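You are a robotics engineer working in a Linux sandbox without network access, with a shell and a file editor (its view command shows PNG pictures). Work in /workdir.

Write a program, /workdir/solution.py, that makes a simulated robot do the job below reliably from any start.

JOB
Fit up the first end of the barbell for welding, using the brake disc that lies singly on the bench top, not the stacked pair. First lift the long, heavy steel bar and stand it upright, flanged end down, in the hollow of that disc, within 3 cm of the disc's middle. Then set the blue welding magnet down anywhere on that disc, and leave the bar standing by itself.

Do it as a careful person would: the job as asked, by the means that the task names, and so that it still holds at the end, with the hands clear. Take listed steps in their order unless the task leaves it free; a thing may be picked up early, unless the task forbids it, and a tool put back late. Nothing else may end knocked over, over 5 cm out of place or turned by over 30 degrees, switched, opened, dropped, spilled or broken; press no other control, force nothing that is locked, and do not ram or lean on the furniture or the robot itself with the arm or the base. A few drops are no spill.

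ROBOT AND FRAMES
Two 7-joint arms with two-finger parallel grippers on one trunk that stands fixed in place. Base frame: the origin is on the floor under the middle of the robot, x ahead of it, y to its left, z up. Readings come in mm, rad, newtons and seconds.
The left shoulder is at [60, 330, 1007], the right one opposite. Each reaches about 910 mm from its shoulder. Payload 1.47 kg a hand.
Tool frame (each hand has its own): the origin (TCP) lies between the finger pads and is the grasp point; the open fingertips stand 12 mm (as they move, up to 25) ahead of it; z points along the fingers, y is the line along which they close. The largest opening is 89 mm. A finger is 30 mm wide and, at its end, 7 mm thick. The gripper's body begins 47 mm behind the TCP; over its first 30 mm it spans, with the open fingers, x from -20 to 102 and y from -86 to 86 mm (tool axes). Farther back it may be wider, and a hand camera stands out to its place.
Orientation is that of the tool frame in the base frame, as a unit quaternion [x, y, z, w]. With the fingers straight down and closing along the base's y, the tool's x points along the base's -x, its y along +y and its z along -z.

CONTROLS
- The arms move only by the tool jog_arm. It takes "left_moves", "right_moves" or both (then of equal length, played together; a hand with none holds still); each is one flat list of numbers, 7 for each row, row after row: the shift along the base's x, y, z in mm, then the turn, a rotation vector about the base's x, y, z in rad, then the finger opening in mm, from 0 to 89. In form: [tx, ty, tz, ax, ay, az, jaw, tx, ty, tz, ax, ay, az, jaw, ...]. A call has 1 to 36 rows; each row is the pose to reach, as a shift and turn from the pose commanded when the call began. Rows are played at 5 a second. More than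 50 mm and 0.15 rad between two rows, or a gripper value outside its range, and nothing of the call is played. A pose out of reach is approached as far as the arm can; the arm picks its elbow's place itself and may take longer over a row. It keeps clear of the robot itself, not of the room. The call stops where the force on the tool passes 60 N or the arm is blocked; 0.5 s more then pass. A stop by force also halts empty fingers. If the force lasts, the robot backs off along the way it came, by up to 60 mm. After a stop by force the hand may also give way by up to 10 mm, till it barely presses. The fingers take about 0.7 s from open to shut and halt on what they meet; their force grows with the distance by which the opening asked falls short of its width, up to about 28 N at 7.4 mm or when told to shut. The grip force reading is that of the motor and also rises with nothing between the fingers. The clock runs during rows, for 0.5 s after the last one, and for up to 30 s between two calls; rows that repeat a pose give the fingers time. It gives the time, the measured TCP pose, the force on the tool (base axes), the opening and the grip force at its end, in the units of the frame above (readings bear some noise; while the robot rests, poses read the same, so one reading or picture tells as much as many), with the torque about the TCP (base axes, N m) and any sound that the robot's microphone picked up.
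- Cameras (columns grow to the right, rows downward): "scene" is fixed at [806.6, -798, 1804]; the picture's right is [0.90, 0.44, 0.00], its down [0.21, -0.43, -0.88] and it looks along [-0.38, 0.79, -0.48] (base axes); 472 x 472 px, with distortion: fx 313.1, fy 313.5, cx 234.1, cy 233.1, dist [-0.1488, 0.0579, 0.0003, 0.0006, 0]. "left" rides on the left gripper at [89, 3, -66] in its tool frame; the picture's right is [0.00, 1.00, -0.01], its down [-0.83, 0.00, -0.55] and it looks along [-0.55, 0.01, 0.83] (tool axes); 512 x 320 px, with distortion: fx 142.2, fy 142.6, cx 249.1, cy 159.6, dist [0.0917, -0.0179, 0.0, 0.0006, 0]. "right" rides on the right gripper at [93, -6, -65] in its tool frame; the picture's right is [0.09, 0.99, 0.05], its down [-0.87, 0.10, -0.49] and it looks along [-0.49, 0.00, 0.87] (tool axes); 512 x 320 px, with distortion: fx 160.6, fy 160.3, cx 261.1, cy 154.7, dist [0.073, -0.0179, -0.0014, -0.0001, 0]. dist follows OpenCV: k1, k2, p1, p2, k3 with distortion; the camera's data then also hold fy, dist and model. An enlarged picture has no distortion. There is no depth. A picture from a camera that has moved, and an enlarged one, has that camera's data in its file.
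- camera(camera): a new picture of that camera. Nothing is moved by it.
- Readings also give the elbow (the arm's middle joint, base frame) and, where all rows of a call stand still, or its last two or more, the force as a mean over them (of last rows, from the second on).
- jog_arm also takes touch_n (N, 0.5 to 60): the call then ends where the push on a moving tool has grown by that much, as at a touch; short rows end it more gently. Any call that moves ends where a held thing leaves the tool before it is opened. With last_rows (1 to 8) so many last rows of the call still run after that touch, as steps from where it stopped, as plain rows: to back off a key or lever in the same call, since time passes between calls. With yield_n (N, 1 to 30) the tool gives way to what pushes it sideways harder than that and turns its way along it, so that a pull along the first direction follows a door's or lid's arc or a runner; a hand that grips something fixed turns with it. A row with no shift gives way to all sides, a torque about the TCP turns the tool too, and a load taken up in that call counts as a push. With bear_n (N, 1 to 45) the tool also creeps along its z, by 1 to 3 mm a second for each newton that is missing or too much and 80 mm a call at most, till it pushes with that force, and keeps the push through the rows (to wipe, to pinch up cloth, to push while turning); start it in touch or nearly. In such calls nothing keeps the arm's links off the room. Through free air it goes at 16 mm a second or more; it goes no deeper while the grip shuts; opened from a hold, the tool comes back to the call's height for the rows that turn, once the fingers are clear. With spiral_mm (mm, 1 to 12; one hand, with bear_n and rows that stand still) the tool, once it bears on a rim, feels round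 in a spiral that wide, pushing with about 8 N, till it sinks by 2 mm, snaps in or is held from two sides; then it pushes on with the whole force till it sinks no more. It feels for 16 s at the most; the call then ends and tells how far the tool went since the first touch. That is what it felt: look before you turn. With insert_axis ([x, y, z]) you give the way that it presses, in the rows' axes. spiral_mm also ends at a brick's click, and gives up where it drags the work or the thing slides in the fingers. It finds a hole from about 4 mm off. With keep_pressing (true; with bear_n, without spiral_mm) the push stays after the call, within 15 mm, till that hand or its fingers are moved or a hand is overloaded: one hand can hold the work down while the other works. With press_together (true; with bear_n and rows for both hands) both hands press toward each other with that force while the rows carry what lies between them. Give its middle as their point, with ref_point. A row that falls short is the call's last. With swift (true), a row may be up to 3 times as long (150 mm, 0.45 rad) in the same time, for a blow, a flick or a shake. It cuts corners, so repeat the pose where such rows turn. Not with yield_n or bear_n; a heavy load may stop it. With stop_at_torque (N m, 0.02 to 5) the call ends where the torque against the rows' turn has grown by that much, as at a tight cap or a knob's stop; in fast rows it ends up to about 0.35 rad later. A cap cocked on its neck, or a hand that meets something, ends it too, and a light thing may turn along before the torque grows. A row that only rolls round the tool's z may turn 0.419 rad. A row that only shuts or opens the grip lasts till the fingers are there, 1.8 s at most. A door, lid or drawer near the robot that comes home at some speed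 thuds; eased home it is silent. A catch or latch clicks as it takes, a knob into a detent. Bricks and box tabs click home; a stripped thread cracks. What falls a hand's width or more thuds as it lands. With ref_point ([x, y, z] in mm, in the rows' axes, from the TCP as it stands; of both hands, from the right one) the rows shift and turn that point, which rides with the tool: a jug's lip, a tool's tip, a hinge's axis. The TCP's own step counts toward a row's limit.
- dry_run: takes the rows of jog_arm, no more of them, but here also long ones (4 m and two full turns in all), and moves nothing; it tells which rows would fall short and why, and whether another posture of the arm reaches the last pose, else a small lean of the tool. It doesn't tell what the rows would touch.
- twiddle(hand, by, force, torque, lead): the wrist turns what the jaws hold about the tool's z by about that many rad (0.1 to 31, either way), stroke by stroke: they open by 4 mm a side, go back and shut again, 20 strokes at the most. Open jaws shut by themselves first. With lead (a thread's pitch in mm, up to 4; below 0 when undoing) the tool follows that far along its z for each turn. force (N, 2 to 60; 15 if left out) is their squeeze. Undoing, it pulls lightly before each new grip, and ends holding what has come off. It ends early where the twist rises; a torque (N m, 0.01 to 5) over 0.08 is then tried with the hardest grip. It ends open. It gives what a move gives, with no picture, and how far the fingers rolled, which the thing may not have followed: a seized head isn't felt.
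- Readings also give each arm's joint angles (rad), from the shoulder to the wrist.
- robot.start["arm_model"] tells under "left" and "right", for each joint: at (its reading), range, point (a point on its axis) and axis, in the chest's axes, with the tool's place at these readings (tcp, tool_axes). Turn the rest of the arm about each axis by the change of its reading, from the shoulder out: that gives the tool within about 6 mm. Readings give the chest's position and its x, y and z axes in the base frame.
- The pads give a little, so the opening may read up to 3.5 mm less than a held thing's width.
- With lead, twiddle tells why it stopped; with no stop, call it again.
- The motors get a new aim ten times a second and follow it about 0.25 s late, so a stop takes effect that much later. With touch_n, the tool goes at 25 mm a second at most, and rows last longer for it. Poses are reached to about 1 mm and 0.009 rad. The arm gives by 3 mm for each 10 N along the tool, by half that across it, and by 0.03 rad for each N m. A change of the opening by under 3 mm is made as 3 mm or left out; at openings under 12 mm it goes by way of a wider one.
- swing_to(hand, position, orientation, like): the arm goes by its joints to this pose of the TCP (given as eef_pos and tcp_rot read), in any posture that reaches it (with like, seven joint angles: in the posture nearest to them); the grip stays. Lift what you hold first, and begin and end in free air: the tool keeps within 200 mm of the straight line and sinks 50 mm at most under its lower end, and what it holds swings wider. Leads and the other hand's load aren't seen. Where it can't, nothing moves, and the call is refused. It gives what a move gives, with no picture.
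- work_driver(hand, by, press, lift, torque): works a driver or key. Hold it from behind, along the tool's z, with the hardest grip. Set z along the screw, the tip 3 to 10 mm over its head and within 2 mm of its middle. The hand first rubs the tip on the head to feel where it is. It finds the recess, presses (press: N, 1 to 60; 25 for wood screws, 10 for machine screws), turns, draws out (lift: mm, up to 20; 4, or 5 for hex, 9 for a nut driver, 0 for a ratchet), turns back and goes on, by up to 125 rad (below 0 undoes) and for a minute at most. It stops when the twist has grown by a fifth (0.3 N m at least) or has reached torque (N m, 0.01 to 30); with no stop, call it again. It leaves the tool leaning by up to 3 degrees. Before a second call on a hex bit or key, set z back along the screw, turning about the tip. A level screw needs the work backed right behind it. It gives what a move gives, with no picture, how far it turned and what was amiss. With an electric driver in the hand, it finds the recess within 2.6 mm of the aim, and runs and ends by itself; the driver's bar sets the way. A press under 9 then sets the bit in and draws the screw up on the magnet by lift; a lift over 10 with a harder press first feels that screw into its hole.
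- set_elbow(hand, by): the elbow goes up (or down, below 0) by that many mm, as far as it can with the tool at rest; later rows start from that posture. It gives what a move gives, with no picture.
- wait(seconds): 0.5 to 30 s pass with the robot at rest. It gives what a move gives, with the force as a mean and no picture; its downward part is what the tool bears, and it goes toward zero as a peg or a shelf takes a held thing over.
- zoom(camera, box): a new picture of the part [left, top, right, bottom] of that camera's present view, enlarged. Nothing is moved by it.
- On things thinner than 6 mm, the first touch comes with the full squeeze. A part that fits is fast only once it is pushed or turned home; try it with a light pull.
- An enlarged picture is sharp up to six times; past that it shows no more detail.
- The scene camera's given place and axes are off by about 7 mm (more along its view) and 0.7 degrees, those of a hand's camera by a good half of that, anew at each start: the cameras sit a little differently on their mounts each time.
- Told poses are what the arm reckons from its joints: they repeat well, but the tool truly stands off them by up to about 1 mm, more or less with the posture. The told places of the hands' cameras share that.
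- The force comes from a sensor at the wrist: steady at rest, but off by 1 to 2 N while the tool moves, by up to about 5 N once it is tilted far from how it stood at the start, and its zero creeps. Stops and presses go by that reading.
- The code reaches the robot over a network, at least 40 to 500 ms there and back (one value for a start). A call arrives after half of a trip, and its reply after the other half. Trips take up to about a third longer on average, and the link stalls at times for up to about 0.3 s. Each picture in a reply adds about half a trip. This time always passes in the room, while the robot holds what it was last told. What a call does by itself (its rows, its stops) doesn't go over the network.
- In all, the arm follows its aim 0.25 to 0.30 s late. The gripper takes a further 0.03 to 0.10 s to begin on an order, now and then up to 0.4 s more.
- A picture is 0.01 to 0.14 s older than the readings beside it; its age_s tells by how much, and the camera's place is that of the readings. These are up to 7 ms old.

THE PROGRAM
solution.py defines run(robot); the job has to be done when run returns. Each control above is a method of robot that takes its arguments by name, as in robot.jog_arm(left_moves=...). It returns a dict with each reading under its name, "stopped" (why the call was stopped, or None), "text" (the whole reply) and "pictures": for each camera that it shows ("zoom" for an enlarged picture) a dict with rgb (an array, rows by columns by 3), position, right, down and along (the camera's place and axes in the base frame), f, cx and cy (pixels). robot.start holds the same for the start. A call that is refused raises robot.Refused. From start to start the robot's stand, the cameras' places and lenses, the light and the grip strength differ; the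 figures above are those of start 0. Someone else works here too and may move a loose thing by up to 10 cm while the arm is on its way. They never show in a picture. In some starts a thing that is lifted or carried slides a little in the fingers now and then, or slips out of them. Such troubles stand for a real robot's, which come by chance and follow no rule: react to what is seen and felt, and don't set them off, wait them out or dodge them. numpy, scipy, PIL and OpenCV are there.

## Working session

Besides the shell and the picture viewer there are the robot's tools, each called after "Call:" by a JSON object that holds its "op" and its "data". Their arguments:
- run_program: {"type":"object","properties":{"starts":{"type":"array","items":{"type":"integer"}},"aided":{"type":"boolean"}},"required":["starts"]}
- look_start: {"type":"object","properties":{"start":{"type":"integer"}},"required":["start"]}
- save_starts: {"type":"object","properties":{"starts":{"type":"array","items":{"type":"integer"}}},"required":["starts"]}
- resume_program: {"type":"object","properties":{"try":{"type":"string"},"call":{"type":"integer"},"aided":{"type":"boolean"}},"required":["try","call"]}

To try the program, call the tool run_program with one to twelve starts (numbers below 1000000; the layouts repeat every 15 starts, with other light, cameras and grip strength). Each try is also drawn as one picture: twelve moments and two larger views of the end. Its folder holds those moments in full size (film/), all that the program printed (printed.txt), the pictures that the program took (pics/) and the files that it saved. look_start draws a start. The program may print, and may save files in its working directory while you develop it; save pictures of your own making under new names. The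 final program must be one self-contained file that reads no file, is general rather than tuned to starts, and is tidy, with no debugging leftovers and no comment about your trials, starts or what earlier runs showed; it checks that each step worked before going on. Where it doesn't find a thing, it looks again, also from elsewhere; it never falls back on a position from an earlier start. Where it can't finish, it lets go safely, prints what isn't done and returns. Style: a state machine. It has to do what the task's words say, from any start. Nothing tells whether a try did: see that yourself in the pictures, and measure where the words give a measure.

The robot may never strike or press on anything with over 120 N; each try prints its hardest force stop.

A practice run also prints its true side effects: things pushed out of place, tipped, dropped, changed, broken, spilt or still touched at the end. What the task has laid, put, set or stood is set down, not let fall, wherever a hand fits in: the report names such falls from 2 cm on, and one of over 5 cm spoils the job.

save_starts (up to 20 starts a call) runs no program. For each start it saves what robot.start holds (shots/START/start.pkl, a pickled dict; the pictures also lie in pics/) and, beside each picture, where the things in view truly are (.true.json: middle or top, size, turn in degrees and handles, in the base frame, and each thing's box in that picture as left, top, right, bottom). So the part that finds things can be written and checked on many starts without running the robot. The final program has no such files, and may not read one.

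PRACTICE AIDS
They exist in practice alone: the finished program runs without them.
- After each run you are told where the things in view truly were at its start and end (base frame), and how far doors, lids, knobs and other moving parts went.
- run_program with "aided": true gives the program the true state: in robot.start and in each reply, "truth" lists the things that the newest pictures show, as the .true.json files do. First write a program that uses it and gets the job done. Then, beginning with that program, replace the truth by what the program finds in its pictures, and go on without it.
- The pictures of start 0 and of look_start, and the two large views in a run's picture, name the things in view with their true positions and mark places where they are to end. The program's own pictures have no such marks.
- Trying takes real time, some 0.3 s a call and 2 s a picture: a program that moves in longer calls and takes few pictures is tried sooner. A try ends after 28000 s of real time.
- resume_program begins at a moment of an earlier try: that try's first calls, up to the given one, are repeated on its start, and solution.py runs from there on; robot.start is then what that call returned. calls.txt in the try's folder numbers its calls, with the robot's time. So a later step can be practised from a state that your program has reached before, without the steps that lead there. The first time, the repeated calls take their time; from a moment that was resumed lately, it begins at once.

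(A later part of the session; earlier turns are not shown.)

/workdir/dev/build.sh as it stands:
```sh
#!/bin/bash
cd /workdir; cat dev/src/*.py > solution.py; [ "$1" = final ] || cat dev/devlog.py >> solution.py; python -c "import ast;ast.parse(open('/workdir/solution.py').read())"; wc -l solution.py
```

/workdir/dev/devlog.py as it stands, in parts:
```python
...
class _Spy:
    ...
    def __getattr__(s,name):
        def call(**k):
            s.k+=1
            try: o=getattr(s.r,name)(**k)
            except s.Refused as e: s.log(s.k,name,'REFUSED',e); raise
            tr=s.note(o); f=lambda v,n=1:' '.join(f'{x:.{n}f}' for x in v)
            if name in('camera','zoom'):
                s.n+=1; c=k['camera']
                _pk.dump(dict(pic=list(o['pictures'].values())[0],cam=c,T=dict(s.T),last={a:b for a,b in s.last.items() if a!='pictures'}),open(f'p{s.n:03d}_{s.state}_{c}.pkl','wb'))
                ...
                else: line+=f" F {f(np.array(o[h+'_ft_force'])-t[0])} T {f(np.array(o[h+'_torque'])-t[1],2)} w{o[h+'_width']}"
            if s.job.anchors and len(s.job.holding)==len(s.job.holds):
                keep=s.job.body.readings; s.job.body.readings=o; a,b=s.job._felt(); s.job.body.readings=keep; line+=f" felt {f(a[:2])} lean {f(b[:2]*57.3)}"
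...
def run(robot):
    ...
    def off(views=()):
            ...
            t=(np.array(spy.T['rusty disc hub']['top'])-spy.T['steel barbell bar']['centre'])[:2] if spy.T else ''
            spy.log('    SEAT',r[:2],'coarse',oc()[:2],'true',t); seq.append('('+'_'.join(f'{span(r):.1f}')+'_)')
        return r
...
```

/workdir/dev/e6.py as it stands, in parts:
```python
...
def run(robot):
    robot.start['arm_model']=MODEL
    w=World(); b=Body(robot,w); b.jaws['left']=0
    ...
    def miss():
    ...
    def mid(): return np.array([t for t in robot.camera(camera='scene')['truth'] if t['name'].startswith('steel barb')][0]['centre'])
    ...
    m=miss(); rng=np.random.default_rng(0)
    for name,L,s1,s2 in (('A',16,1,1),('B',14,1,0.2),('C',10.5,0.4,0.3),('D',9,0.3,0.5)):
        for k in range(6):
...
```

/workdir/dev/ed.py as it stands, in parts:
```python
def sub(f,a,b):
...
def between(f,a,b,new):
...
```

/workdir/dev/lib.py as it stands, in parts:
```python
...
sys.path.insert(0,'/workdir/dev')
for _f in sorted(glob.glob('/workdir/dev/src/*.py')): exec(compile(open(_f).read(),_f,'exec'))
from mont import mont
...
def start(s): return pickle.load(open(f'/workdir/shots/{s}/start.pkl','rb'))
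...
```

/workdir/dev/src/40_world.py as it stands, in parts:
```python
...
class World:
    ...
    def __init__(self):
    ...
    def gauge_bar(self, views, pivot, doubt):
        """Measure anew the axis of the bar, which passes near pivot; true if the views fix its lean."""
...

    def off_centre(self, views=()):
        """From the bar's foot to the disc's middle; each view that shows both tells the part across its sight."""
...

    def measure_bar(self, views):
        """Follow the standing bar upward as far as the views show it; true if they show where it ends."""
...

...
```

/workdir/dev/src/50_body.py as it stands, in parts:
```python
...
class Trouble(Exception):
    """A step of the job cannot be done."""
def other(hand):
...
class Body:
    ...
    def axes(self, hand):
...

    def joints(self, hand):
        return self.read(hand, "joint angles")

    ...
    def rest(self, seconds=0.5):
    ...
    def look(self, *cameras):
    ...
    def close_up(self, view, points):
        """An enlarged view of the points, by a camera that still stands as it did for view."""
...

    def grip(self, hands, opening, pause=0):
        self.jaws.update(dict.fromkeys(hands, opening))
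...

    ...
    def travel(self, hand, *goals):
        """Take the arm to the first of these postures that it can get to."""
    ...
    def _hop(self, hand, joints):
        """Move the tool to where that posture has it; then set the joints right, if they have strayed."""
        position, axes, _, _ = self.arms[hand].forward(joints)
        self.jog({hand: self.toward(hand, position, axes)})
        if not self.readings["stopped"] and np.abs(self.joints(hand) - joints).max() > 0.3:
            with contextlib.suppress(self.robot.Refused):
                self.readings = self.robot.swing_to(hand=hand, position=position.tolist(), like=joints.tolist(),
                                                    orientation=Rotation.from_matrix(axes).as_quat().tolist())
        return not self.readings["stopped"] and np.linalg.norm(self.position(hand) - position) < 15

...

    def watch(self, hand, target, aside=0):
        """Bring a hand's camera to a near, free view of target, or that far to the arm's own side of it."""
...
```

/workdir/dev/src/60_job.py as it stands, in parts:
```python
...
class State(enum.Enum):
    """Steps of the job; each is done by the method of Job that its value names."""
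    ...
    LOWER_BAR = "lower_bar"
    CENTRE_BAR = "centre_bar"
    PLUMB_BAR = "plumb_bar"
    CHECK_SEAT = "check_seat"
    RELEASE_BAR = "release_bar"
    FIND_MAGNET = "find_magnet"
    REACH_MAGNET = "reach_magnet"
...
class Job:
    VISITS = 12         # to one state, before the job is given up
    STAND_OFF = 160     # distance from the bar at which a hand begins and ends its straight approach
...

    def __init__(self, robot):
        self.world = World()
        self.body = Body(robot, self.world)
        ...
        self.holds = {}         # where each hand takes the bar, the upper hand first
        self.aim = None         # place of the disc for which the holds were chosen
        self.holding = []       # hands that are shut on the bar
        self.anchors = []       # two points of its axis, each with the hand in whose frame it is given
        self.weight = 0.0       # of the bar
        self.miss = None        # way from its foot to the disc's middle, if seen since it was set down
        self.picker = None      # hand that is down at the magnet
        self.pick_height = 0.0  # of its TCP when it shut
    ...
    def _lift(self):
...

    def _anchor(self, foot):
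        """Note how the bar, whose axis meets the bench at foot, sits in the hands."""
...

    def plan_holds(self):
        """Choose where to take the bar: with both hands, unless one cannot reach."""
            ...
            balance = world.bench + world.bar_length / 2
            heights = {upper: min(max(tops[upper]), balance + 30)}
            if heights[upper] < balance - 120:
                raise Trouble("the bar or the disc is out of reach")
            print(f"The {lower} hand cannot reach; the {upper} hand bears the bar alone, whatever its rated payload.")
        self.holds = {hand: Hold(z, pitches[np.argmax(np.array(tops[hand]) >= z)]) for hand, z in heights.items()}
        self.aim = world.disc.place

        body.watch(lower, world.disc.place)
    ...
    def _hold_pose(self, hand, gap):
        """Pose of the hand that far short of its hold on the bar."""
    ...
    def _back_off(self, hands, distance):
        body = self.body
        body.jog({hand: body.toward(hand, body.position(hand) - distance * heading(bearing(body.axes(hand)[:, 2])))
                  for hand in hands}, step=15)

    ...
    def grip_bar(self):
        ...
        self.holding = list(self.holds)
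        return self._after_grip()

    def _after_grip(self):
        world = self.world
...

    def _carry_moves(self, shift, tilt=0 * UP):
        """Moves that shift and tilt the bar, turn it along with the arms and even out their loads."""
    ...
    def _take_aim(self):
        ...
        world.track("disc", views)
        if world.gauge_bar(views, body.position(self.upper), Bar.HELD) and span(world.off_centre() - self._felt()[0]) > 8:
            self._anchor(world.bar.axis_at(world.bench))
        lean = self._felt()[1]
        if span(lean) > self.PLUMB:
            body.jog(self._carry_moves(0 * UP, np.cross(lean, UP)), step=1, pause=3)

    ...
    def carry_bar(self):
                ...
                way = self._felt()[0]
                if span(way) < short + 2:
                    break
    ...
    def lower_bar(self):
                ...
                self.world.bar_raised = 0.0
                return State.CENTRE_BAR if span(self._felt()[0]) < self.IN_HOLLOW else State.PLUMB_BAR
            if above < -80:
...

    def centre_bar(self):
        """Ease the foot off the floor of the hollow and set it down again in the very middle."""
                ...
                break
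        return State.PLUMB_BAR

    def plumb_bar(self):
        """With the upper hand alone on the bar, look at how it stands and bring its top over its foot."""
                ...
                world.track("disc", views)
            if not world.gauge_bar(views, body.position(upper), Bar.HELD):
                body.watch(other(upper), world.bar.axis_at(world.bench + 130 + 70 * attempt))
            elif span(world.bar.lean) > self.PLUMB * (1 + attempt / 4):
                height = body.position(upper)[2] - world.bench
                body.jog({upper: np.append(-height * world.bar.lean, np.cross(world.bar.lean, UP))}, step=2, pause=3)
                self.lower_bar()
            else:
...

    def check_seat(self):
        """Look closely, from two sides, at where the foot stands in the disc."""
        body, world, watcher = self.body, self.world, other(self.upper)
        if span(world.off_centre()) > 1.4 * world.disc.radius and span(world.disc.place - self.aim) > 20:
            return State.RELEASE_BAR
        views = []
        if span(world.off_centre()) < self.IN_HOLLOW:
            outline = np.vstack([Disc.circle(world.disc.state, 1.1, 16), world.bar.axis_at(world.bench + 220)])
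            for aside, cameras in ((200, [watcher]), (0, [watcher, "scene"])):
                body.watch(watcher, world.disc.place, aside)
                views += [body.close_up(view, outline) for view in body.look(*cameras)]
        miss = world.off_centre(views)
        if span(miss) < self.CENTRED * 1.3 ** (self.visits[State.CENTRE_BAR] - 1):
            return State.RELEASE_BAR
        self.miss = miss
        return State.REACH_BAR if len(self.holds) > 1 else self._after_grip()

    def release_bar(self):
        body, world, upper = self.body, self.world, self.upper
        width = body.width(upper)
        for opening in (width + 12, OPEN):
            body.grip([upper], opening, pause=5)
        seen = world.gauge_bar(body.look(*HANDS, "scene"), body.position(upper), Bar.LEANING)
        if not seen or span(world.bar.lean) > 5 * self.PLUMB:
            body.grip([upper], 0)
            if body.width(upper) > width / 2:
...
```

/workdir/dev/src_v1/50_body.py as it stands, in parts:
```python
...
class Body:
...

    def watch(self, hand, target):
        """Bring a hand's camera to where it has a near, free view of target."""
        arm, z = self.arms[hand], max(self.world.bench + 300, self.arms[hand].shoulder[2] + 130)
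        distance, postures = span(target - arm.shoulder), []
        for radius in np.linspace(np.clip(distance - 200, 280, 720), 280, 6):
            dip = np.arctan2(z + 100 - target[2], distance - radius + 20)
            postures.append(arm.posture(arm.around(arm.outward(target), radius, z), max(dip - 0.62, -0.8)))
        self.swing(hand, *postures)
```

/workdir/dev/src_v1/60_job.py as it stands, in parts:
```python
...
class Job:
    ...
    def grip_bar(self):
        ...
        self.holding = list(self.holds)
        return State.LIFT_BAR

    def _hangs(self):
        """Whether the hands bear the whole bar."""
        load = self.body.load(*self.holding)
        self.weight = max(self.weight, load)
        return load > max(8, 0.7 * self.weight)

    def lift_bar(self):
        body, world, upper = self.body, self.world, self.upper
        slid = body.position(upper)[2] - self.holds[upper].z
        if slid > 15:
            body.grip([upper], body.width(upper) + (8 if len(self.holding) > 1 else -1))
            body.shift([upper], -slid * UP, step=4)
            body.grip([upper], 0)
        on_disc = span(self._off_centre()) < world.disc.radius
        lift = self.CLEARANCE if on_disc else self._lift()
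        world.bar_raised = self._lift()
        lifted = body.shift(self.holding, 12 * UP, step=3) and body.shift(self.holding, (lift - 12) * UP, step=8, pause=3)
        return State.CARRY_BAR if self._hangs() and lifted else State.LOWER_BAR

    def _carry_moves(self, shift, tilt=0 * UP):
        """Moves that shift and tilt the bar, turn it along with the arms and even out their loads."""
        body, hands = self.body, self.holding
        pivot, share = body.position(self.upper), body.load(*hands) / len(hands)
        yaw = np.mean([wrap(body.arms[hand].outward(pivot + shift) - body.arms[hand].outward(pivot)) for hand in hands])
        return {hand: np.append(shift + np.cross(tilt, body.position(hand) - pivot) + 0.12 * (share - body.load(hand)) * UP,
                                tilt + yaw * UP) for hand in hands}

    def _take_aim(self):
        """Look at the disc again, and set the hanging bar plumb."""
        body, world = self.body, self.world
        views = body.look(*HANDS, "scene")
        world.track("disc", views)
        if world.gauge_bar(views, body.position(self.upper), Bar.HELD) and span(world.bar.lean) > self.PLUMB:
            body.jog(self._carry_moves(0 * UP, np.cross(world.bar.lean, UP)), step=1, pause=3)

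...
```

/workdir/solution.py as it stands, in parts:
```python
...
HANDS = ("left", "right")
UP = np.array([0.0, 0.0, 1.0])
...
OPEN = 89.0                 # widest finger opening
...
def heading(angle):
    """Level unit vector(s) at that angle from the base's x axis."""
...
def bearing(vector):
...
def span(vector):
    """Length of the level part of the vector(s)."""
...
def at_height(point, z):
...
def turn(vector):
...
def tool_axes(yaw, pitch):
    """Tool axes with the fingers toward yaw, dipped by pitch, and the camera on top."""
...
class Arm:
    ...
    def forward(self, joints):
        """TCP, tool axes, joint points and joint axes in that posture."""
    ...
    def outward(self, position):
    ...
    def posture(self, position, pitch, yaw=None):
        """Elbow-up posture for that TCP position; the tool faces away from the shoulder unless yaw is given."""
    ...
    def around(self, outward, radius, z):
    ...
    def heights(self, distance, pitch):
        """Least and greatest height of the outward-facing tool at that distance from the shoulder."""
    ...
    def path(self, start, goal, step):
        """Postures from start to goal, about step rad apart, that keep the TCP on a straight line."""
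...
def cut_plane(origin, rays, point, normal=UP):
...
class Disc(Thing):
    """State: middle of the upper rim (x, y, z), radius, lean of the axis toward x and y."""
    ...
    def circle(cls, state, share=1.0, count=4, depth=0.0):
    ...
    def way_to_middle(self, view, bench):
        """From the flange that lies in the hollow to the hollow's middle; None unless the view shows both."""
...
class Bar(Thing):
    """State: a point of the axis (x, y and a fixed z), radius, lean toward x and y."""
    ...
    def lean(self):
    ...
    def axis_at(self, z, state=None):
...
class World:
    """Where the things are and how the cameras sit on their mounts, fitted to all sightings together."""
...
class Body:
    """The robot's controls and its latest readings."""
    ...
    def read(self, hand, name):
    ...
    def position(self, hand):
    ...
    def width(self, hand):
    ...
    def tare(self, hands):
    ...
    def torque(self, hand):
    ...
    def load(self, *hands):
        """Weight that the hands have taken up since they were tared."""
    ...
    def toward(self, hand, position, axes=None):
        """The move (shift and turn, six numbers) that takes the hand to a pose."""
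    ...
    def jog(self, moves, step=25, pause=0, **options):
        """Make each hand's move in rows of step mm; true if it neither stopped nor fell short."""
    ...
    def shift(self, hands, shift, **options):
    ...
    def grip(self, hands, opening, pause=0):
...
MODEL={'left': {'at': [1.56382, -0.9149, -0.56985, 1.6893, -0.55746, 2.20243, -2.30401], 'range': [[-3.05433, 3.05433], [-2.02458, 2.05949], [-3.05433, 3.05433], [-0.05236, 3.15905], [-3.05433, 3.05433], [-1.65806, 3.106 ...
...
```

Call:
{"op": "resume_program", "data": {"try": "018_start117", "call": 112, "aided": true}}

```text
start 117: the program ran to its end; ended at 666 s after 193 calls; force stops 0; side effects: bar is still touched; picture: runs/020_start117/film.png
truly, at the start (base frame, mm): steel barbell bar middle [585.0, 540.0, 1516.0], turned -84.0 degrees; rusty disc hub top [669.0, 276.0, 972.0], turned -96.0 degrees; welding magnet middle [560.0, 30.0, 972.0], turned -84.0 degrees; brake disc middle [669.0, 276.0, 989.0], turned -84.0 degrees
truly, at the end (base frame, mm): steel barbell bar middle [665.0, 274.0, 1524.0], turned -104.0 degrees; rusty disc hub top [669.0, 276.0, 972.0], turned -96.0 degrees; welding magnet middle [560.0, 30.0, 972.0], turned -84.0 degrees; brake disc middle [669.0, 276.0, 989.0], turned -84.0 degrees; large steel washer middle [823.0, 62.0, 967.0], turned -82.0 degrees
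A d [-17.4   5.3] err [2.9 0.6] lean [0.2 0.1] 19 19 1
A d [8.8 3.1] err [-13.7   0.6] lean [-1.3 -0. ] 20 19 -0
A d [-21.4  -8.4] err [-18.1   2.1] lean [-1.8  0.2] 18 20 -3
A d [-16.1   4. ] err [-9.3  3. ] lean [-0.9  0.3] 19 20 0
A d [-8.7  0.9] err [-0.4  0.1] lean [-0.1  0.1] 19 19 -1
A d [-3.2  9.5] err [-3.2 -0. ] lean [-0.3  0. ] 20 19 -2
B d [-3.6 -0.3] err [ 0.9 -1.1] lean [ 0.2 -0.1] 19 19 -2
B d [ 2.2 -2.5] err [-5.5  3.5] lean [-0.5  0.2] 18 19 -2
B d [-6.9 -0.2] err [ 1.1 -1.4] lean [ 0.1 -0.1] 19 19 2
B d [ 6.8 -0.2] err [-8.7 -1.2] lean [-0.8 -0.1] 19 19 -2
B d [-6.   1.8] err [-4.8  1.3] lean [-0.5  0.2] 19 20 -1
B d [-11.2  -4. ] err [-4.5  0.8] lean [-0.4  0.1] 20 19 -2
C d [-3.9  3.4] err [1.1 0.7] lean [ 0.1 -0.1] 19 19 2
C d [-2.7 -5.3] err [ 2.5 -2.1] lean [ 0.3 -0. ] 19 19 2
C d [5.6 1.2] err [ 3.4 -1.3] lean [ 0.2 -0.1] 18 18 -1
C d [3.4 1.4] err [3.6 1.1] lean [0.5 0. ] 19 19 1
C d [ 9.1 -2.2] err [ 9.1 -2.2] lean [ 0.8 -0.1] 19 17 -2
C d [5.2 1.9] err [ 7.  -2.4] lean [ 0.8 -0.3] 18 18 2
D d [ 7.4 -8.1] err [ 6.1 -6.4] lean [ 0.5 -0.6] 17 16 -2
D d [ 1.7 -1.1] err [3.9 2.2] lean [0.4 0.1] 18 18 2
D d [7.5 2.5] err [7.  2.5] lean [0.7 0.3] 17 16 -1
D d [6.8 2.4] err [4.3 2.9] lean [0.3 0.3] 17 17 -1
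D d [ 6.3 -2.7] err [ 6.3 -1.9] lean [ 0.6 -0.2] 18 16 -0
D d [8.  0.8] err [8.  0.5] lean [0.8 0.1] 18 16 2
```

```bash
cd /workdir && python - <<'E'
s=open('dev/e6.py').read()
s=s[:s.index("    for name,L")]+'''    def about(p,t): b.jog({'left':np.append((turn(t)-np.eye(3))@(b.position('left')-p),t)},step=4)
    R=0.28*136.5
    for th in (0.03,0.02,0.012):
        for k in range(5):
            tgt=at_height(rng.uniform(-9,9,2),0)*(k%2); d=m-tgt; foot=hub-m; L=[]
            for side in (1,-1):
                n=side*np.cross(UP,d)/span(d); p=foot+R*n; tilt=th*np.cross(UP,n); yaw=side*span(d)/2/R*UP
                about(p,tilt); L.append(b.load('left')); about(p,yaw); L.append(b.torque('left')[2]*10); about(p,-turn(yaw)@tilt); foot=foot+d/2
            m=miss(); lean=at_height(mid()-(hub-m),0)/552; l3=b.load('left')
            print(th,'d',d[:2],'err',(m-tgt)[:2],'lean',lean[:2]*57.3,np.array(L),f'{l3:.0f}',b.width('left'))
'''
open('dev/e6.py','w').write(s)
import pickle,glob
m=pickle.load(open('/workdir/runs/018_start117/start.pkl','rb'))['arm_model']
open('/workdir/solution.py','w').write(''.join(open(f).read() for f in sorted(glob.glob('/workdir/dev/src/*.py')))+'\nMODEL='+repr(m)+open('/workdir/dev/e6.py').read())
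E
```

```text
(no output)
```

Call:
{"op": "resume_program", "data": {"try": "018_start117", "call": 112, "aided": true}}

```text
start 117: the program ran to its end; ended at 332 s after 141 calls; force stops 0; side effects: bar is still touched; picture: runs/021_start117/film.png
truly, at the start (base frame, mm): steel barbell bar middle [585.0, 540.0, 1516.0], turned -84.0 degrees; rusty disc hub top [669.0, 276.0, 972.0], turned -96.0 degrees; welding magnet middle [560.0, 30.0, 972.0], turned -84.0 degrees; brake disc middle [669.0, 276.0, 989.0], turned -84.0 degrees
truly, at the end (base frame, mm): steel barbell bar middle [661.0, 278.0, 1524.0], turned -104.0 degrees; rusty disc hub top [669.0, 276.0, 972.0], turned -96.0 degrees; welding magnet middle [560.0, 30.0, 972.0], turned -84.0 degrees; brake disc middle [669.0, 276.0, 989.0], turned -84.0 degrees; large steel washer middle [823.0, 62.0, 967.0], turned -82.0 degrees
0.03 d [-16.   3.] err [1.  1.8] lean [0.1 0.1] [-2.4 -1.1 -0.8  0.1] -2 31.7
0.03 d [ 9.3 10.5] err [-1.5 -0. ] lean [-0.1  0.1] [-1.7 -0.8 -1.3 -0.9] -3 31.7
0.03 d [-9.8 -8.8] err [0.2 1.2] lean [-0.1  0.2] [-1.6 -0.7  0.5 -0.1] -2 31.7
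0.03 d [-1.7 -2.9] err [-0.2  0.4] lean [-0.   0.4] [-1.1 -0.5  1.  -0.7] -2 31.7
0.03 d [1.8 4.5] err [-0.2 -0.2] lean [-0.1  0.4] [ 0.1 -0.9 -1.1 -1.2] -2 31.7
0.02 d [-0.2 -0.2] err [-0.2  0.2] lean [-0.   0.4] [-0.7 -0.9 -2.2 -0.6] -2 31.7
0.02 d [-6.7  8.6] err [-0.2  0.1] lean [-0.1  0.4] [-1.6 -1.  -0.5 -1. ] -3 31.7
0.02 d [ 6.2 -8.2] err [ 0.2 -0.5] lean [-0.1  0.3] [-1.1 -1.  -1.2 -1. ] -3 31.7
0.02 d [-6.3 -1.2] err [-0.5  0. ] lean [-0.1  0.3] [-0.6 -0.7  0.7 -1. ] -2 31.7
0.02 d [6.  0.8] err [0.  0.5] lean [-0.1  0.5] [-2.4 -0.5 -1.3  0.1] -1 31.7
0.012 d [0.  0.5] err [ 0.2 -0.2] lean [-0.1  0.4] [-1.1 -0.2 -0.3 -1.4] -0 31.7
0.012 d [-2.8 -2.9] err [-1.8  0.6] lean [-0.3  0.3] [ 0.8 -1.1  1.6 -0.2] -3 31.7
0.012 d [1.2 3.2] err [0.8 0.2] lean [-0.2  0.4] [-2.5 -0.5 -0.4 -0.8] -2 31.7
0.012 d [-8.2 -8.4] err [-5.9 -2.2] lean [-0.7  0.2] [-0.2 -0.7  1.7 -1.1] -3 31.7
0.012 d [3.  6.5] err [3.2 5.2] lean [-0.5  0.8] [-3.4 -1.  -2.  -1.7] -2 31.7
```

```bash
cd /workdir && grep -n "def ring_evidence\|def way_to_middle" dev/src/*.py; awk '/== grip_bar/{p=1} p' runs/018_start14/log.txt | grep -v "^[0-9]* pic\||r \|dry\|track" | sed 's/ felt [^b]*//; s/stopped in row.*hand)//' | cut -c1-130 | head -120
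```

```text
dev/src/30_things.py:51:def ring_evidence(view, grid, patterns, contrast):
dev/src/30_things.py:205:    def way_to_middle(self, view, bench):
== grip_bar pic 16
39 wait 61s |l 251 737 1587 F 1.0 -1.1 -4.6 T 0.56 -0.40 0.11 w88.7  
40 jog_a 62s |l 251 737 1587 F 0.2 -0.1 0.1 T -0.02 0.00 0.03 w41.9  
41 jog_a 63s |l 250 737 1587 F -0.7 0.3 0.1 T -0.04 -0.11 0.04 w31.6 bar(251 739 1566 999 0 0) 
== lift_bar pic 16
42 jog_a 65s |l 251 739 1592 F 0.6 -0.2 -18.5 T 0.14 -0.09 0.07 w31.6bar(252 741 1570 1003 0 0) 
43 jog_a 68s |l 252 740 1676 F 0.6 -0.2 -14.8 T -0.26 0.08 0.09 w31.3bar(256 750 1567 999 0 2) 
== carry_bar pic 16
    gauge_bar p19 False  bar[/11] 250.4 736.5 1447.4 15.2 0.0 0.0 c24 0s
47 jog_a 71s |l 251 739 1676 F 0.2 -0.6 -16.5 T -0.31 0.03 0.03 w31.3
49 jog_a 73s |l 270 730 1676 F 0.1 0.3 -16.5 T -0.10 0.15 0.01 w31.3bar(274 740 1567 998 0 2) 
50 jog_a 75s |l 287 721 1676 F -0.2 0.3 -14.9 T -0.04 0.23 0.01 w31.3bar(291 730 1567 998 0 2) 
51 jog_a 78s |l 305 712 1676 F 0.0 0.8 -14.9 T -0.07 0.21 -0.01 w31.3bar(309 720 1567 998 0 2) 
52 jog_a 80s |l 323 702 1676 F 0.3 0.1 -15.2 T -0.20 0.04 0.04 w31.3bar(327 709 1566 999 0 1) 
53 jog_a 83s |l 341 693 1676 F 0.3 0.1 -18.8 T -0.23 -0.05 0.03 w31.3bar(345 699 1566 999 0 1) 
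54 jog_a 86s |l 357 682 1679 F 0.3 0.3 -18.5 T -0.09 -0.15 0.03 w31.3bar(362 688 1569 1002 0 1) 
55 jog_a 88s |l 374 673 1682 F -0.9 1.3 -11.4 T 0.21 0.44 0.07 w31.6bar(376 681 1567 999 0 2) : TOUCH
56 wait 89s |l 373 672 1682 F -1.0 1.4 -11.1 T 0.26 0.41 0.01 w31.6bar(375 680 1567 999 0 2) 
== lower_bar pic 19
57 jog_a 90s |l 373 672 1682 F -0.9 1.4 -9.0 T 0.25 0.40 0.03 w31.6
58 jog_a 92s |l 372 672 1682 F -1.1 1.9 -2.9 T 0.37 0.43 -0.02 w31.6
== plumb_bar pic 19
    gauge_bar p22 True  bar[lrs/3] 375.1 673.3 1682.3 15.2 1.0 -1.8 c28 1s
63 jog_a 98s |l 361 693 1682 F 0.4 0.9 -4.8 T 0.39 0.24 -0.06 w31.3bar(365 697 1566 999 0 0) 
== lower_bar pic 22
64 jog_a 100s |l 361 693 1682 F 0.7 1.2 -2.0 T 0.47 0.19 -0.08 w31.3
    gauge_bar p25 True  bar[lrs/3] 364.3 693.8 1681.5 15.2 -0.2 -0.0 c28 1s
== check_seat pic 25
== lift_bar pic 25
68 jog_a 103s |l 362 693 1684 F 0.7 -0.5 3.1 T 0.01 -0.01 0.05 w31.3bar(366 698 1566 999 0 0) 
69 jog_a 108s |l 357 691 1610 F 1.0 0.6 0.8 T -0.12 -0.23 0.04 w31.3bar(360 695 1566 999 0 1) : the held thing left the tool; the 
70 jog_a 110s |l 357 692 1610 F 1.2 0.3 5.6 T -0.17 -0.06 -0.06 w31.3bar(361 696 1566 999 0 1) 
71 jog_a 112s |l 361 696 1610 F 0.2 0.9 -17.4 T -0.05 -0.12 -0.06 w31.3bar(365 700 1566 999 0 0) 
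72 jog_a 115s |l 360 696 1690 F 0.0 0.4 -16.6 T -0.19 0.03 -0.02 w31.3bar(368 703 1566 999 0 1) 
== carry_bar pic 25
    gauge_bar p28 False  bar[/3] 364.3 693.8 1681.5 15.2 -0.2 -0.0 c30 1s
77 jog_a 119s |l 376 683 1696 F -0.9 1.5 -14.5 T 0.27 0.43 0.03 w31.6bar(380 693 1567 999 0 1) 
78 jog_a 122s |l 392 671 1698 F -0.9 1.5 -11.3 T 0.35 0.44 0.04 w32.5bar(393 683 1567 999 0 3) 
== lower_bar pic 28
79 jog_a 123s |l 391 670 1697 F -1.1 1.5 -6.8 T 0.31 0.47 0.02 w32.9bar(393 682 1567 999 0 3) 
80 jog_a 124s |l 391 670 1697 F -1.1 1.5 -1.7 T 0.38 0.47 -0.01 w32.9
== plumb_bar pic 28
    gauge_bar p31 True  bar[lrs/3] 396.0 673.1 1697.4 15.2 2.1 -2.6 c32 1s
85 jog_a 132s |l 366 702 1696 F -0.6 0.3 -4.4 T 0.21 0.37 0.05 w32.5bar(373 708 1566 999 0 0) 
== lower_bar pic 31
86 jog_a 134s |l 366 701 1697 F -0.6 0.5 -1.5 T 0.48 0.39 -0.04 w32.5bar(373 707 1566 999 0 0) 
    gauge_bar p34 True  bar[lrs/3] 371.2 704.1 1696.6 15.2 -0.1 0.0 c32 1s
== check_seat pic 34
== lift_bar pic 34
90 jog_a 136s |l 367 702 1697 F 0.4 2.0 1.9 T 0.19 0.11 -0.03 w31.9bar(371 706 1566 999 0 0) 
91 jog_a 139s |l 366 701 1664 F 0.7 0.8 0.4 T -0.06 -0.13 -0.06 w33.2
92 jog_a 141s |l 366 701 1664 F 1.0 0.9 1.2 T 0.25 0.29 0.07 w32.5
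93 jog_a 142s |l 367 704 1671 F -0.4 1.0 -13.4 T 0.30 0.34 0.01 w32.5bar(372 708 1566 999 0 0) 
94 jog_a 145s |l 368 704 1734 F -0.6 1.2 -13.7 T 0.30 0.37 -0.01 w32.5bar(374 709 1566 999 0 1) left hand out of reach, approached
== lower_bar pic 34
95 jog_a 146s |l 363 696 1734 F 0.1 1.5 -2.5 T 0.30 0.13 -0.09 w31.9bar(370 702 1566 999 0 0) : TOUCH
96 wait 147s |l 363 696 1735 F 0.3 1.2 -1.3 T 0.18 0.25 0.00 w31.9
== plumb_bar pic 34
    gauge_bar p37 True  bar[lrs/3] 369.0 699.6 1734.6 15.4 -0.1 0.1 c40 1s
== check_seat pic 37
== lift_bar pic 37
101 jog_a 152s |l 362 696 1735 F 0.8 0.7 2.8 T 0.24 0.19 0.03 w31.9
102 jog_a 160s |l 362 695 1617 F -0.2 -0.1 4.6 T 0.22 0.13 -0.02 w31.9bar(371 704 1566 999 0 0) 
103 jog_a 162s |l 360 693 1595 F 0.9 0.8 11.9 T 0.45 0.07 -0.03 w31.9bar(370 703 1566 999 0 0) 
104 jog_a 163s |l 360 693 1595 F 1.3 0.9 12.0 T 0.53 0.22 0.02 w31.9
105 jog_a 164s |l 365 698 1595 F -1.2 0.9 -6.3 T 0.41 0.35 -0.06 w31.9bar(375 707 1566 999 0 1) 
106 jog_a 168s |l 364 698 1671 F -0.7 0.9 -14.1 T 0.19 0.49 0.03 w31.9bar(374 707 1566 999 0 1) 
== carry_bar pic 37
    gauge_bar p40 True  bar[lrs/3] 372.6 704.7 1671.0 15.3 0.1 0.6 c37 1s
110 jog_a 171s |l 364 698 1672 F -0.6 0.8 -13.3 T 0.16 0.51 0.04 w31.6
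112 jog_a 173s |l 379 685 1673 F -1.3 1.5 -11.2 T 0.23 0.46 -0.01 w32.9bar(387 696 1567 998 0 2) 
== lower_bar pic 40
113 jog_a 174s |l 379 685 1673 F -1.6 1.6 -9.3 T 0.37 0.47 -0.06 w32.9
114 jog_a 176s |l 378 684 1673 F -1.4 1.7 -2.7 T 0.26 0.40 0.04 w32.9bar(386 696 1567 998 0 2) 
== plumb_bar pic 40
    gauge_bar p43 False  bar[/0] 378.3 684.5 1673.0 15.3 0.0 0.0 c35 1s
    gauge_bar p46 False  bar[/0] 378.3 684.5 1673.0 15.3 -0.0 0.0 c35 1s
    gauge_bar p49 False  bar[/0] 378.3 684.5 1673.0 15.3 -0.0 -0.0 c35 1s
    gauge_bar p52 False  bar[/0] 378.3 684.5 1673.0 15.3 -0.0 -0.0 c35 1s
    gauge_bar p55 False  bar[/0] 378.3 684.5 1673.0 15.3 0.0 0.0 c35 1s
    gauge_bar p58 False  bar[/0] 378.3 684.5 1673.0 15.3 0.0 -0.0 c35 1s
    gauge_bar p61 False  bar[/0] 378.3 684.5 1673.0 15.3 -0.0 0.0 c35 1s
== lower_bar pic 61
== plumb_bar pic 61
    gauge_bar p64 False  bar[/0] 378.8 684.7 1673.0 15.3 -0.0 0.0 c37 1s
    gauge_bar p67 False  bar[/0] 378.8 684.7 1673.0 15.3 -0.0 0.0 c37 1s
    gauge_bar p70 False  bar[/0] 378.8 684.7 1673.0 15.3 -0.0 0.0 c37 1s
    gauge_bar p73 False  bar[/0] 378.8 684.7 1673.0 15.3 -0.0 0.0 c37 1s
    gauge_bar p76 False  bar[/0] 378.8 684.7 1673.0 15.3 -0.0 0.0 c37 2s
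    gauge_bar p79 False  bar[/0] 378.8 684.7 1673.0 15.3 -0.0 -0.0 c37 1s
    gauge_bar p82 False  bar[/0] 378.8 684.7 1673.0 15.3 -0.0 0.0 c37 1s
```

```bash
cd /workdir && grep "Hold(" runs/018_start14/log.txt; cat > dev/e7.py <<'E'

np.set_printoptions(precision=1,suppress=True,linewidth=200)
def run(robot):
    robot.start['arm_model']=MODEL
    w=World(); b=Body(robot,w); H=['left']; arm=b.arms['left']
    def mid(): return np.array([t for t in robot.camera(camera='scene')['truth'] if t['name'].startswith('steel barb')][0]['centre'])
    for pitch,depth in ((-0.25,0),(-0.25,6),(-0.25,12),(-0.25,-6),(-0.25,-12),(0,0),(-0.5,0),(-0.5,6)):
        p=at_height(mid(),1560); out=arm.outward(p)
        b.jog({'left':b.toward('left',p+depth*heading(out),tool_axes(out,pitch))},step=8)
        b.tare(H); b.grip(H,43); b.grip(H,0,pause=2); L=[]
        for k in range(6):
            b.shift(H,-5*UP,step=1); L.append(-b.load('left'))
        print(pitch,depth,np.array(L),b.width('left'),b.read('left','gripper_force'),(mid()-p)[:2])
        b.shift(H,L[-1]*0.3*UP,step=2); b.grip(H,43,pause=4); b.grip(H,OPEN,pause=4)
E
cat > dev/exp.py <<'E'
import pickle,glob,sys
m=pickle.load(open(f'/workdir/runs/{sys.argv[1]}/start.pkl','rb'))['arm_model']
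open('/workdir/solution.py','w').write(''.join(open(f).read() for f in sorted(glob.glob('/workdir/dev/src/*.py')))+'\nMODEL='+repr(m)+open(sys.argv[2]).read())
E
python dev/exp.py 018_start14 dev/e7.py
```

```text
{'left': Hold(z=np.float64(1587.3208492270874), pitch=-0.25)} len 1120 bench 997.4686608021703
```

Call:
{"op": "resume_program", "data": {"try": "018_start14", "call": 39, "aided": true}}

```text
start 14: the program ran to its end; ended at 237 s after 120 calls; force stops 0; side effects: the hand isn't clear of bar; picture: runs/022_start14/film.png
truly, at the start (base frame, mm): steel barbell bar middle [250.0, 739.0, 1566.0], turned -39.0 degrees; rusty disc hub top [495.0, 615.0, 1006.0], turned -51.0 degrees; welding magnet middle [593.0, 366.0, 1006.0], turned -39.0 degrees; brake disc middle [495.0, 615.0, 1024.0], turned -39.0 degrees
truly, at the end (base frame, mm): steel barbell bar middle [247.0, 738.0, 1566.0], turned -34.0 degrees; rusty disc hub top [495.0, 615.0, 1006.0], turned -51.0 degrees; welding magnet middle [593.0, 366.0, 1006.0], turned -39.0 degrees; brake disc middle [495.0, 615.0, 1024.0], turned -39.0 degrees; square tube insert middle [525.0, 1012.0, 1340.0], turned -12.0 degrees; clamping knob middle [562.0, 1003.0, 1338.0], turned -39.0 degrees
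-0.25 0 [ 8.  13.7 20.5 13.6 20.6 15.5] 31.3 23.8 [-3. -3.]
-0.25 6 [ 7.9 14.4 21.7 14.6 20.8 13.9] 30.7 23.6 [-1. -4.]
-0.25 12 [ 7.5 14.1 21.8 16.9 23.2 19.2] 30.7 23.5 [-1. -4.]
-0.25 -6 [ 7.5 14.  20.7 15.1 21.6 16.7] 31.3 24.6 [-3. -5.]
-0.25 -12 [ 7.  13.3 19.4 14.7 21.2 15.3] 31.3 24.5 [-2. -5.]
0 0 [ 6.4 12.6 20.2 21.9 20.4 20.4] 31.3 23.9 [-2. -5.]
-0.5 0 [ 6.7 13.7 15.4 15.  15.1 15.5] 31.3 24.3 [ 0. -2.]
-0.5 6 [ 8.1 14.7 15.2 15.1 15.5 15.3] 31.3 24.0 [-1. -2.]
```

```bash
cd /workdir && sed -i 's/for pitch,depth in .*/for pitch,depth in ((0,0),(0,8),(0,-8),(-0.1,0),(0.1,0),(0.1,8),(0.25,0),(0.25,8),(0.5,0),(0.5,8)):/; s/mid(),1560/mid(),1560-max(pitch,0)*500/; s/range(6)/range(12)/; s/-5\*UP/-3*UP/' dev/e7.py && python dev/exp.py 018_start14 dev/e7.py
```

```text
(no output)
```

Call:
{"op": "resume_program", "data": {"try": "018_start14", "call": 39, "aided": true}}

```text
start 14: the program ran to its end; ended at 341 s after 210 calls; force stops 0; side effects: the hand isn't clear of bar; picture: runs/023_start14/film.png
truly, at the start (base frame, mm): steel barbell bar middle [250.0, 739.0, 1566.0], turned -39.0 degrees; rusty disc hub top [495.0, 615.0, 1006.0], turned -51.0 degrees; welding magnet middle [593.0, 366.0, 1006.0], turned -39.0 degrees; brake disc middle [495.0, 615.0, 1024.0], turned -39.0 degrees
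truly, at the end (base frame, mm): steel barbell bar middle [256.0, 753.0, 1566.0], turned -34.0 degrees; rusty disc hub top [495.0, 615.0, 1006.0], turned -51.0 degrees; welding magnet middle [593.0, 366.0, 1006.0], turned -39.0 degrees; brake disc middle [495.0, 615.0, 1024.0], turned -39.0 degrees; oil can middle [393.0, 893.0, 1104.0], turned -125.0 degrees; welding gauntlet middle [38.0, 852.0, 1014.0]; square tube insert middle [525.0, 1012.0, 1340.0], turned -12.0 degrees; clamping knob middle [562.0, 1003.0, 1338.0], turned -39.0 degrees; top drawer middle [205.0, 713.0, 871.0], slid to 0.0 (shut 0.0, open 405.0); camera mount middle [514.0, 1074.0, 1354.0], turned -7.0 degrees; front hinge leaf middle [608.0, 1005.0, 1332.0], turned to -0.0 degrees (shut 0.0, open 180.0)
truly, parts that move: thumb screw turns from 0 (shut) to 720 (open) degrees: 0 at the start, 0 to 0 on the way, 0 at the end; front hinge leaf turns from 0 (shut) to 180 (open) degrees: -0 at the start, -0 to -0 on the way, -0 at the end; top drawer slides from 0 (shut) to 405 (open) mm: 0 at the start, 0 to 0 on the way, 0 at the end
0 0 [ 4.5  8.2 12.6 16.4 19.3 19.9 21.  20.8 20.7 21.3 20.2 21.2] 31.3 24.1 [-3. -5.]
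0 8 [ 4.7  8.5 14.  17.3 21.2  5.2  8.9 14.2 16.9 21.6 24.7 28.5] 24.8 17.8 [-13. -26.]
0 -8 [ 5.2  9.2 14.3 16.2 20.  19.4 18.9 18.  17.8 19.9 19.2 16.6] 31.3 24.2 [-3. -6.]
-0.1 0 [ 5.   9.2 13.  16.2 21.4 18.8 21.1 19.3 22.3 16.6 19.9 23.4] 31.3 23.3 [-5. -7.]
0.1 0 [ 5.2  9.2 12.5 15.6 20.4 16.3 19.  22.8 16.7 20.2 14.5 18.3] 31.3 23.8 [-1. -3.]
0.1 8 [ 5.1  8.5 12.3 15.8 19.8 17.2 19.3 22.4 16.9 20.1 23.1 19.7] 30.7 24.5 [-2. -5.]
0.25 0 [ 4.9  8.  11.2 14.5 18.2 17.9 18.1 17.5 17.9 16.7 19.2 18.4] 31.3 23.6 [0. 0.]
0.25 8 [ 5.3  8.8 12.  15.5 19.  18.8 18.9 18.4 18.2 17.  18.3 19.1] 30.7 23.4 [ 0. -2.]
0.5 0 [ 4.2  7.4 10.2 13.3 16.1 13.3 16.8 15.2 15.7 18.9 17.5 13.7] 31.3 24.0 [2. 4.]
0.5 8 [ 3.7  2.4  2.8 13.6 16.8 15.4 19.1 19.3 16.9 14.7 17.5 18.1] 31.3 24.3 [ 6. 12.]
```

```bash
cd /workdir && cp -r dev/src dev/src_v2 && python - <<'E'
import sys; sys.path.insert(0,'dev')
from ed import *
J='60_job.py'
between('40_world.py','    def off_centre(self, views=()):','    def measure_bar','''    def off_centre(self, close_ups=()):
        """Way from the bar's foot to the disc's middle, refined by close-ups that show the flange in the hollow."""
        way = at_height(self.disc.place - self.bar.axis_at(self.bench), 0)
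        seen = [self.disc.way_to_middle(view, self.bench) for view in close_ups]
        return np.mean([fine for fine in seen if fine is not None and span(fine - way) < 9] or [way], axis=0)

''')
B='50_body.py'
sub(B,'''    def grip(self, hands''','''    def pivot(self, hand, point, twist):
        """Turn the hand by a small rotation vector about a point."""
        shift = (turn(twist) - np.eye(3)) @ (self.position(hand) - point)
        return self.jog({hand: np.append(shift, twist)}, step=4)

    def grip(self, hands''')
sub(B,'''        position, axes, _, _ = self.arms[hand].forward(joints)
        self.jog({hand: self.toward(hand, position, axes)})
''','''        position, axes, _, _ = self.arms[hand].forward(joints)
        move = self.toward(hand, position, axes)
        if np.linalg.norm(move[:3]) < 10 and np.linalg.norm(move[3:]) < 0.04:
            return True
        self.jog({hand: move})
''')
between(B,'    def watch(self',None,'''    def watch(self, hand, target):
        """Bring a hand's camera to a near, free view of target."""
        arm, z = self.arms[hand], max(self.world.bench + 300, self.arms[hand].shoulder[2] + 130)
        distance, postures = span(target - arm.shoulder), []
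        for radius in np.linspace(np.clip(distance - 200, 280, 720), 280, 6):
            dip = np.arctan2(z + 100 - target[2], distance - radius + 20)
            postures.append(arm.posture(arm.around(arm.outward(target), radius, z), max(dip - 0.62, -0.8)))
        self.travel(hand, *postures)
''')
sub(J,'''    CENTRE_BAR = "centre_bar"
    PLUMB_BAR = "plumb_bar"
    CHECK_SEAT = "check_seat"
''','''    PLUMB_BAR = "plumb_bar"
    CHECK_SEAT = "check_seat"
    CENTRE_BAR = "centre_bar"
''')
between(J,'    VISITS = 12','    def __init__(self, robot):\n        self.world','''    VISITS = 16         # to one state, before the job is given up
    STAND_OFF = 160     # distance from the bar at which a hand begins and ends its straight approach
    CLEARANCE = 40      # of the carried bar's foot above the disc's rim
    PLUMB = 0.005       # lean in rad up to which the bar counts as upright
    ROCK = 0.03         # lean at which it stands on one point of its flange's edge
    CENTRED = 1.5       # distance from the disc's middle up to which the flange bears all round the disc's bore
    TOLERANCE = 30      # the same, as the job allows it

''')
between(J,'        self.aim = None ','        self.picker = None','''        self.holding = []       # hands that are shut on the bar
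        self.anchors = {}       # where its axis passes through each of them, in the tool frame
        self.weight = 0.0       # of the bar
        self.miss = None        # way from its foot to the disc's middle, as last seen
''')
between(J,'    def _anchor(self, foot):','    def plan_holds','''    def _overlap(self):
        """How far the bar's flange comes over or under the disc's outer edge, with a margin."""
        return (1 + Disc.FLANGE) * self.world.disc.radius + 6 - span(self.world.off_centre())

    def _anchor(self):
        for hand in self.holding:
            tcp = self.body.position(hand)
            self.anchors[hand] = (self.world.bar.axis_at(tcp[2]) - tcp) @ self.body.axes(hand)

    def _felt(self):
        """Way from the held bar's foot to the disc's middle, and its lean, as the hands' places tell them."""
        top, *low = (self.body.position(hand) + self.body.axes(hand) @ self.anchors[hand] for hand in self.holding)
        axis = top - low[0] if low else UP
        foot = cut_plane(top, axis, self.world.bench * UP)
        return at_height(self.world.disc.place - foot, 0), at_height(axis, 0) / axis[2]

    def _gauge(self, views, doubt):
        """Measure the bar's axis, wherever it passes between the upper hand's fingers; true if that worked."""
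        tcp, ahead = self.body.position(self.upper), self.body.ahead(self.upper)
        return any(self.world.gauge_bar(views, tcp + depth * ahead, doubt) for depth in (0, 12, -12, -25))

''')
sub(B,'''    def joints(self, hand):''','''    def ahead(self, hand):
        return heading(bearing(self.axes(hand)[:, 2]))

    def joints(self, hand):''')
sub(J,'''        body = self.body
        body.jog({hand: body.toward(hand, body.position(hand) - distance * heading(bearing(body.axes(hand)[:, 2])))
                  for hand in hands}, step=15)''','''        self.body.jog({hand: np.append(-distance * self.body.ahead(hand), np.zeros(3)) for hand in hands}, step=15)''')
sub(J,'''            heights = {upper: min(max(tops[upper]), balance + 30)}
            if heights[upper] < balance - 120:
                raise Trouble("the bar or the disc is out of reach")
''','''            heights = {upper: np.clip(tops[upper][0] - self.CLEARANCE, balance - 100, balance)}
            if heights[upper] > max(tops[upper]):
                raise Trouble("the bar or the disc is out of reach")
''')
sub(J,'''        self.aim = world.disc.place
''','')
between(J,'''        return self._after_grip()

    def _after_grip''','    def _carry_moves','''        return State.LIFT_BAR

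    def _hangs(self):
        """Whether the hands bear the whole bar."""
        load = self.body.load(*self.holding)
        self.weight = max(self.weight, load)
        return load > max(8, 0.75 * self.weight)

    def _renew_upper_hold(self, on_disc):
        """Take the bar lower down again if it has slid through the upper hand."""
        body, upper = self.body, self.upper
        slid = body.position(upper)[2] - self.holds[upper].z
        if len(self.holding) > 1 and slid > 15:
            body.grip([upper], body.width(upper) + 10)
            body.jog({upper: body.toward(upper, *self._hold_pose(upper, 0))}, step=6)
            body.grip([upper], 0)
        elif on_disc and slid > self._lift():
            body.shift([upper], -(self.CLEARANCE + 12) * UP, step=1.5)
            body.shift([upper], 12 * UP, step=3)

    def lift_bar(self):
        """Ease the foot off its support, draw it clear of the disc's edge if it stood beside that, and lift."""
        body, world = self.body, self.world
        way = world.off_centre()
        on_disc = span(way) < world.disc.radius + 6
        self._renew_upper_hold(on_disc)
        self._anchor()
        world.bar_raised, self.weight = self._lift(), 0.0
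        body.shift(self.holding, 12 * UP, step=3, pause=2)
        self._hangs()
        if not on_disc and self._overlap() > 0:
            body.shift(self.holding, -(self._overlap() + 15) * way / span(way), step=3)
        lifted = body.shift(self.holding, ((self.CLEARANCE if on_disc else self._lift()) - 12) * UP, step=6, pause=3)
        return State.CARRY_BAR if self._hangs() and lifted else State.LOWER_BAR

''')
between(J,'''        if world.gauge_bar(views, body.position(self.upper), Bar.HELD) and span''','''        if span(lean) > self.PLUMB:
            body.jog(self._carry''','''        way, lean = self._felt()
        sway = 8 if len(self.holding) > 1 else 25
        if self._gauge(views, Bar.HELD) and span(world.off_centre() - way) > sway:
            self._anchor()
            lean = world.bar.lean
''')
sub(J,"if span(way) < short + 2:","if span(way) < short + 3:")
sub(J,"return State.CENTRE_BAR if span(self._felt()[0]) < self.IN_HOLLOW else State.PLUMB_BAR","return State.PLUMB_BAR")
between(J,'    def centre_bar(self):','    def plumb_bar','')
sub(J,"if not world.gauge_bar(views, body.position(upper), Bar.HELD):","if not self._gauge(views, Bar.HELD):")
sub(J,'''                height = body.position(upper)[2] - world.bench
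                body.jog({upper: np.append(-height * world.bar.lean, np.cross(world.bar.lean, UP))}, step=2, pause=3)
''','''                body.pivot(upper, world.bar.axis_at(world.bench), np.cross(world.bar.lean, UP))
                body.rest()
''')
between(J,'    def check_seat(self):','    def release_bar','''    def check_seat(self):
        """Look closely at where the foot stands and decide how to go on."""
        body, world = self.body, self.world
        if self._overlap() < 0:
            return State.RELEASE_BAR
        if span(world.off_centre()) > (Disc.FLOOR - Disc.FLANGE) * world.disc.radius:
            return State.REACH_BAR if len(self.holds) > 1 else State.LIFT_BAR
        outline = np.vstack([Disc.circle(world.disc.state, 0.9, 16, depth) for depth in (0, 45)])
        self.miss = world.off_centre([body.close_up(view, outline) for view in body.look(other(self.upper), "scene")])
        centred = span(self.miss) < self.CENTRED * 1.3 ** self.visits[State.CENTRE_BAR]
        return State.RELEASE_BAR if centred else State.CENTRE_BAR

    def centre_bar(self):
        """Walk the standing bar to the middle in two steps: rock it onto its flange's edge, turn it, rock it back."""
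        world, miss = self.world, self.miss
        foot, flange = world.bar.axis_at(world.bench), Disc.FLANGE * world.disc.radius
        for side, start in ((1, foot), (-1, foot + miss / 2)):
            aside = side * np.cross(UP, miss) / span(miss)
            tilt, twist = self.ROCK * np.cross(UP, aside), side * span(miss) / (2 * flange) * UP
            for rotation in (tilt, twist, -turn(twist) @ tilt):
                if not self.body.pivot(self.upper, start + flange * aside, rotation):
                    return State.LOWER_BAR
        return State.LOWER_BAR

''')
sub(J,'''seen = world.gauge_bar(body.look(*HANDS, "scene"), body.position(upper), Bar.LEANING)''','''seen = self._gauge(body.look(*HANDS, "scene"), Bar.LEANING)''')
sub('dev/devlog.py',"if s.job.anchors and len(s.job.holding)==len(s.job.holds):","if s.job.holding and len(s.job.holding)==len(s.job.holds) and all(h in s.job.anchors for h in s.job.holding):")
sub('dev/devlog.py',"seq.append('('+'_'.join(f'{span(r):.1f}')+'_)')","seq.append('('+'_'.join(f'{span(r):.1f}'+'c'*int((r==oc()).all()))+'_)')")
E
bash dev/build.sh; grep -n "IN_HOLLOW\|self.aim\|_after_grip" solution.py
```

```text
1516 solution.py
```

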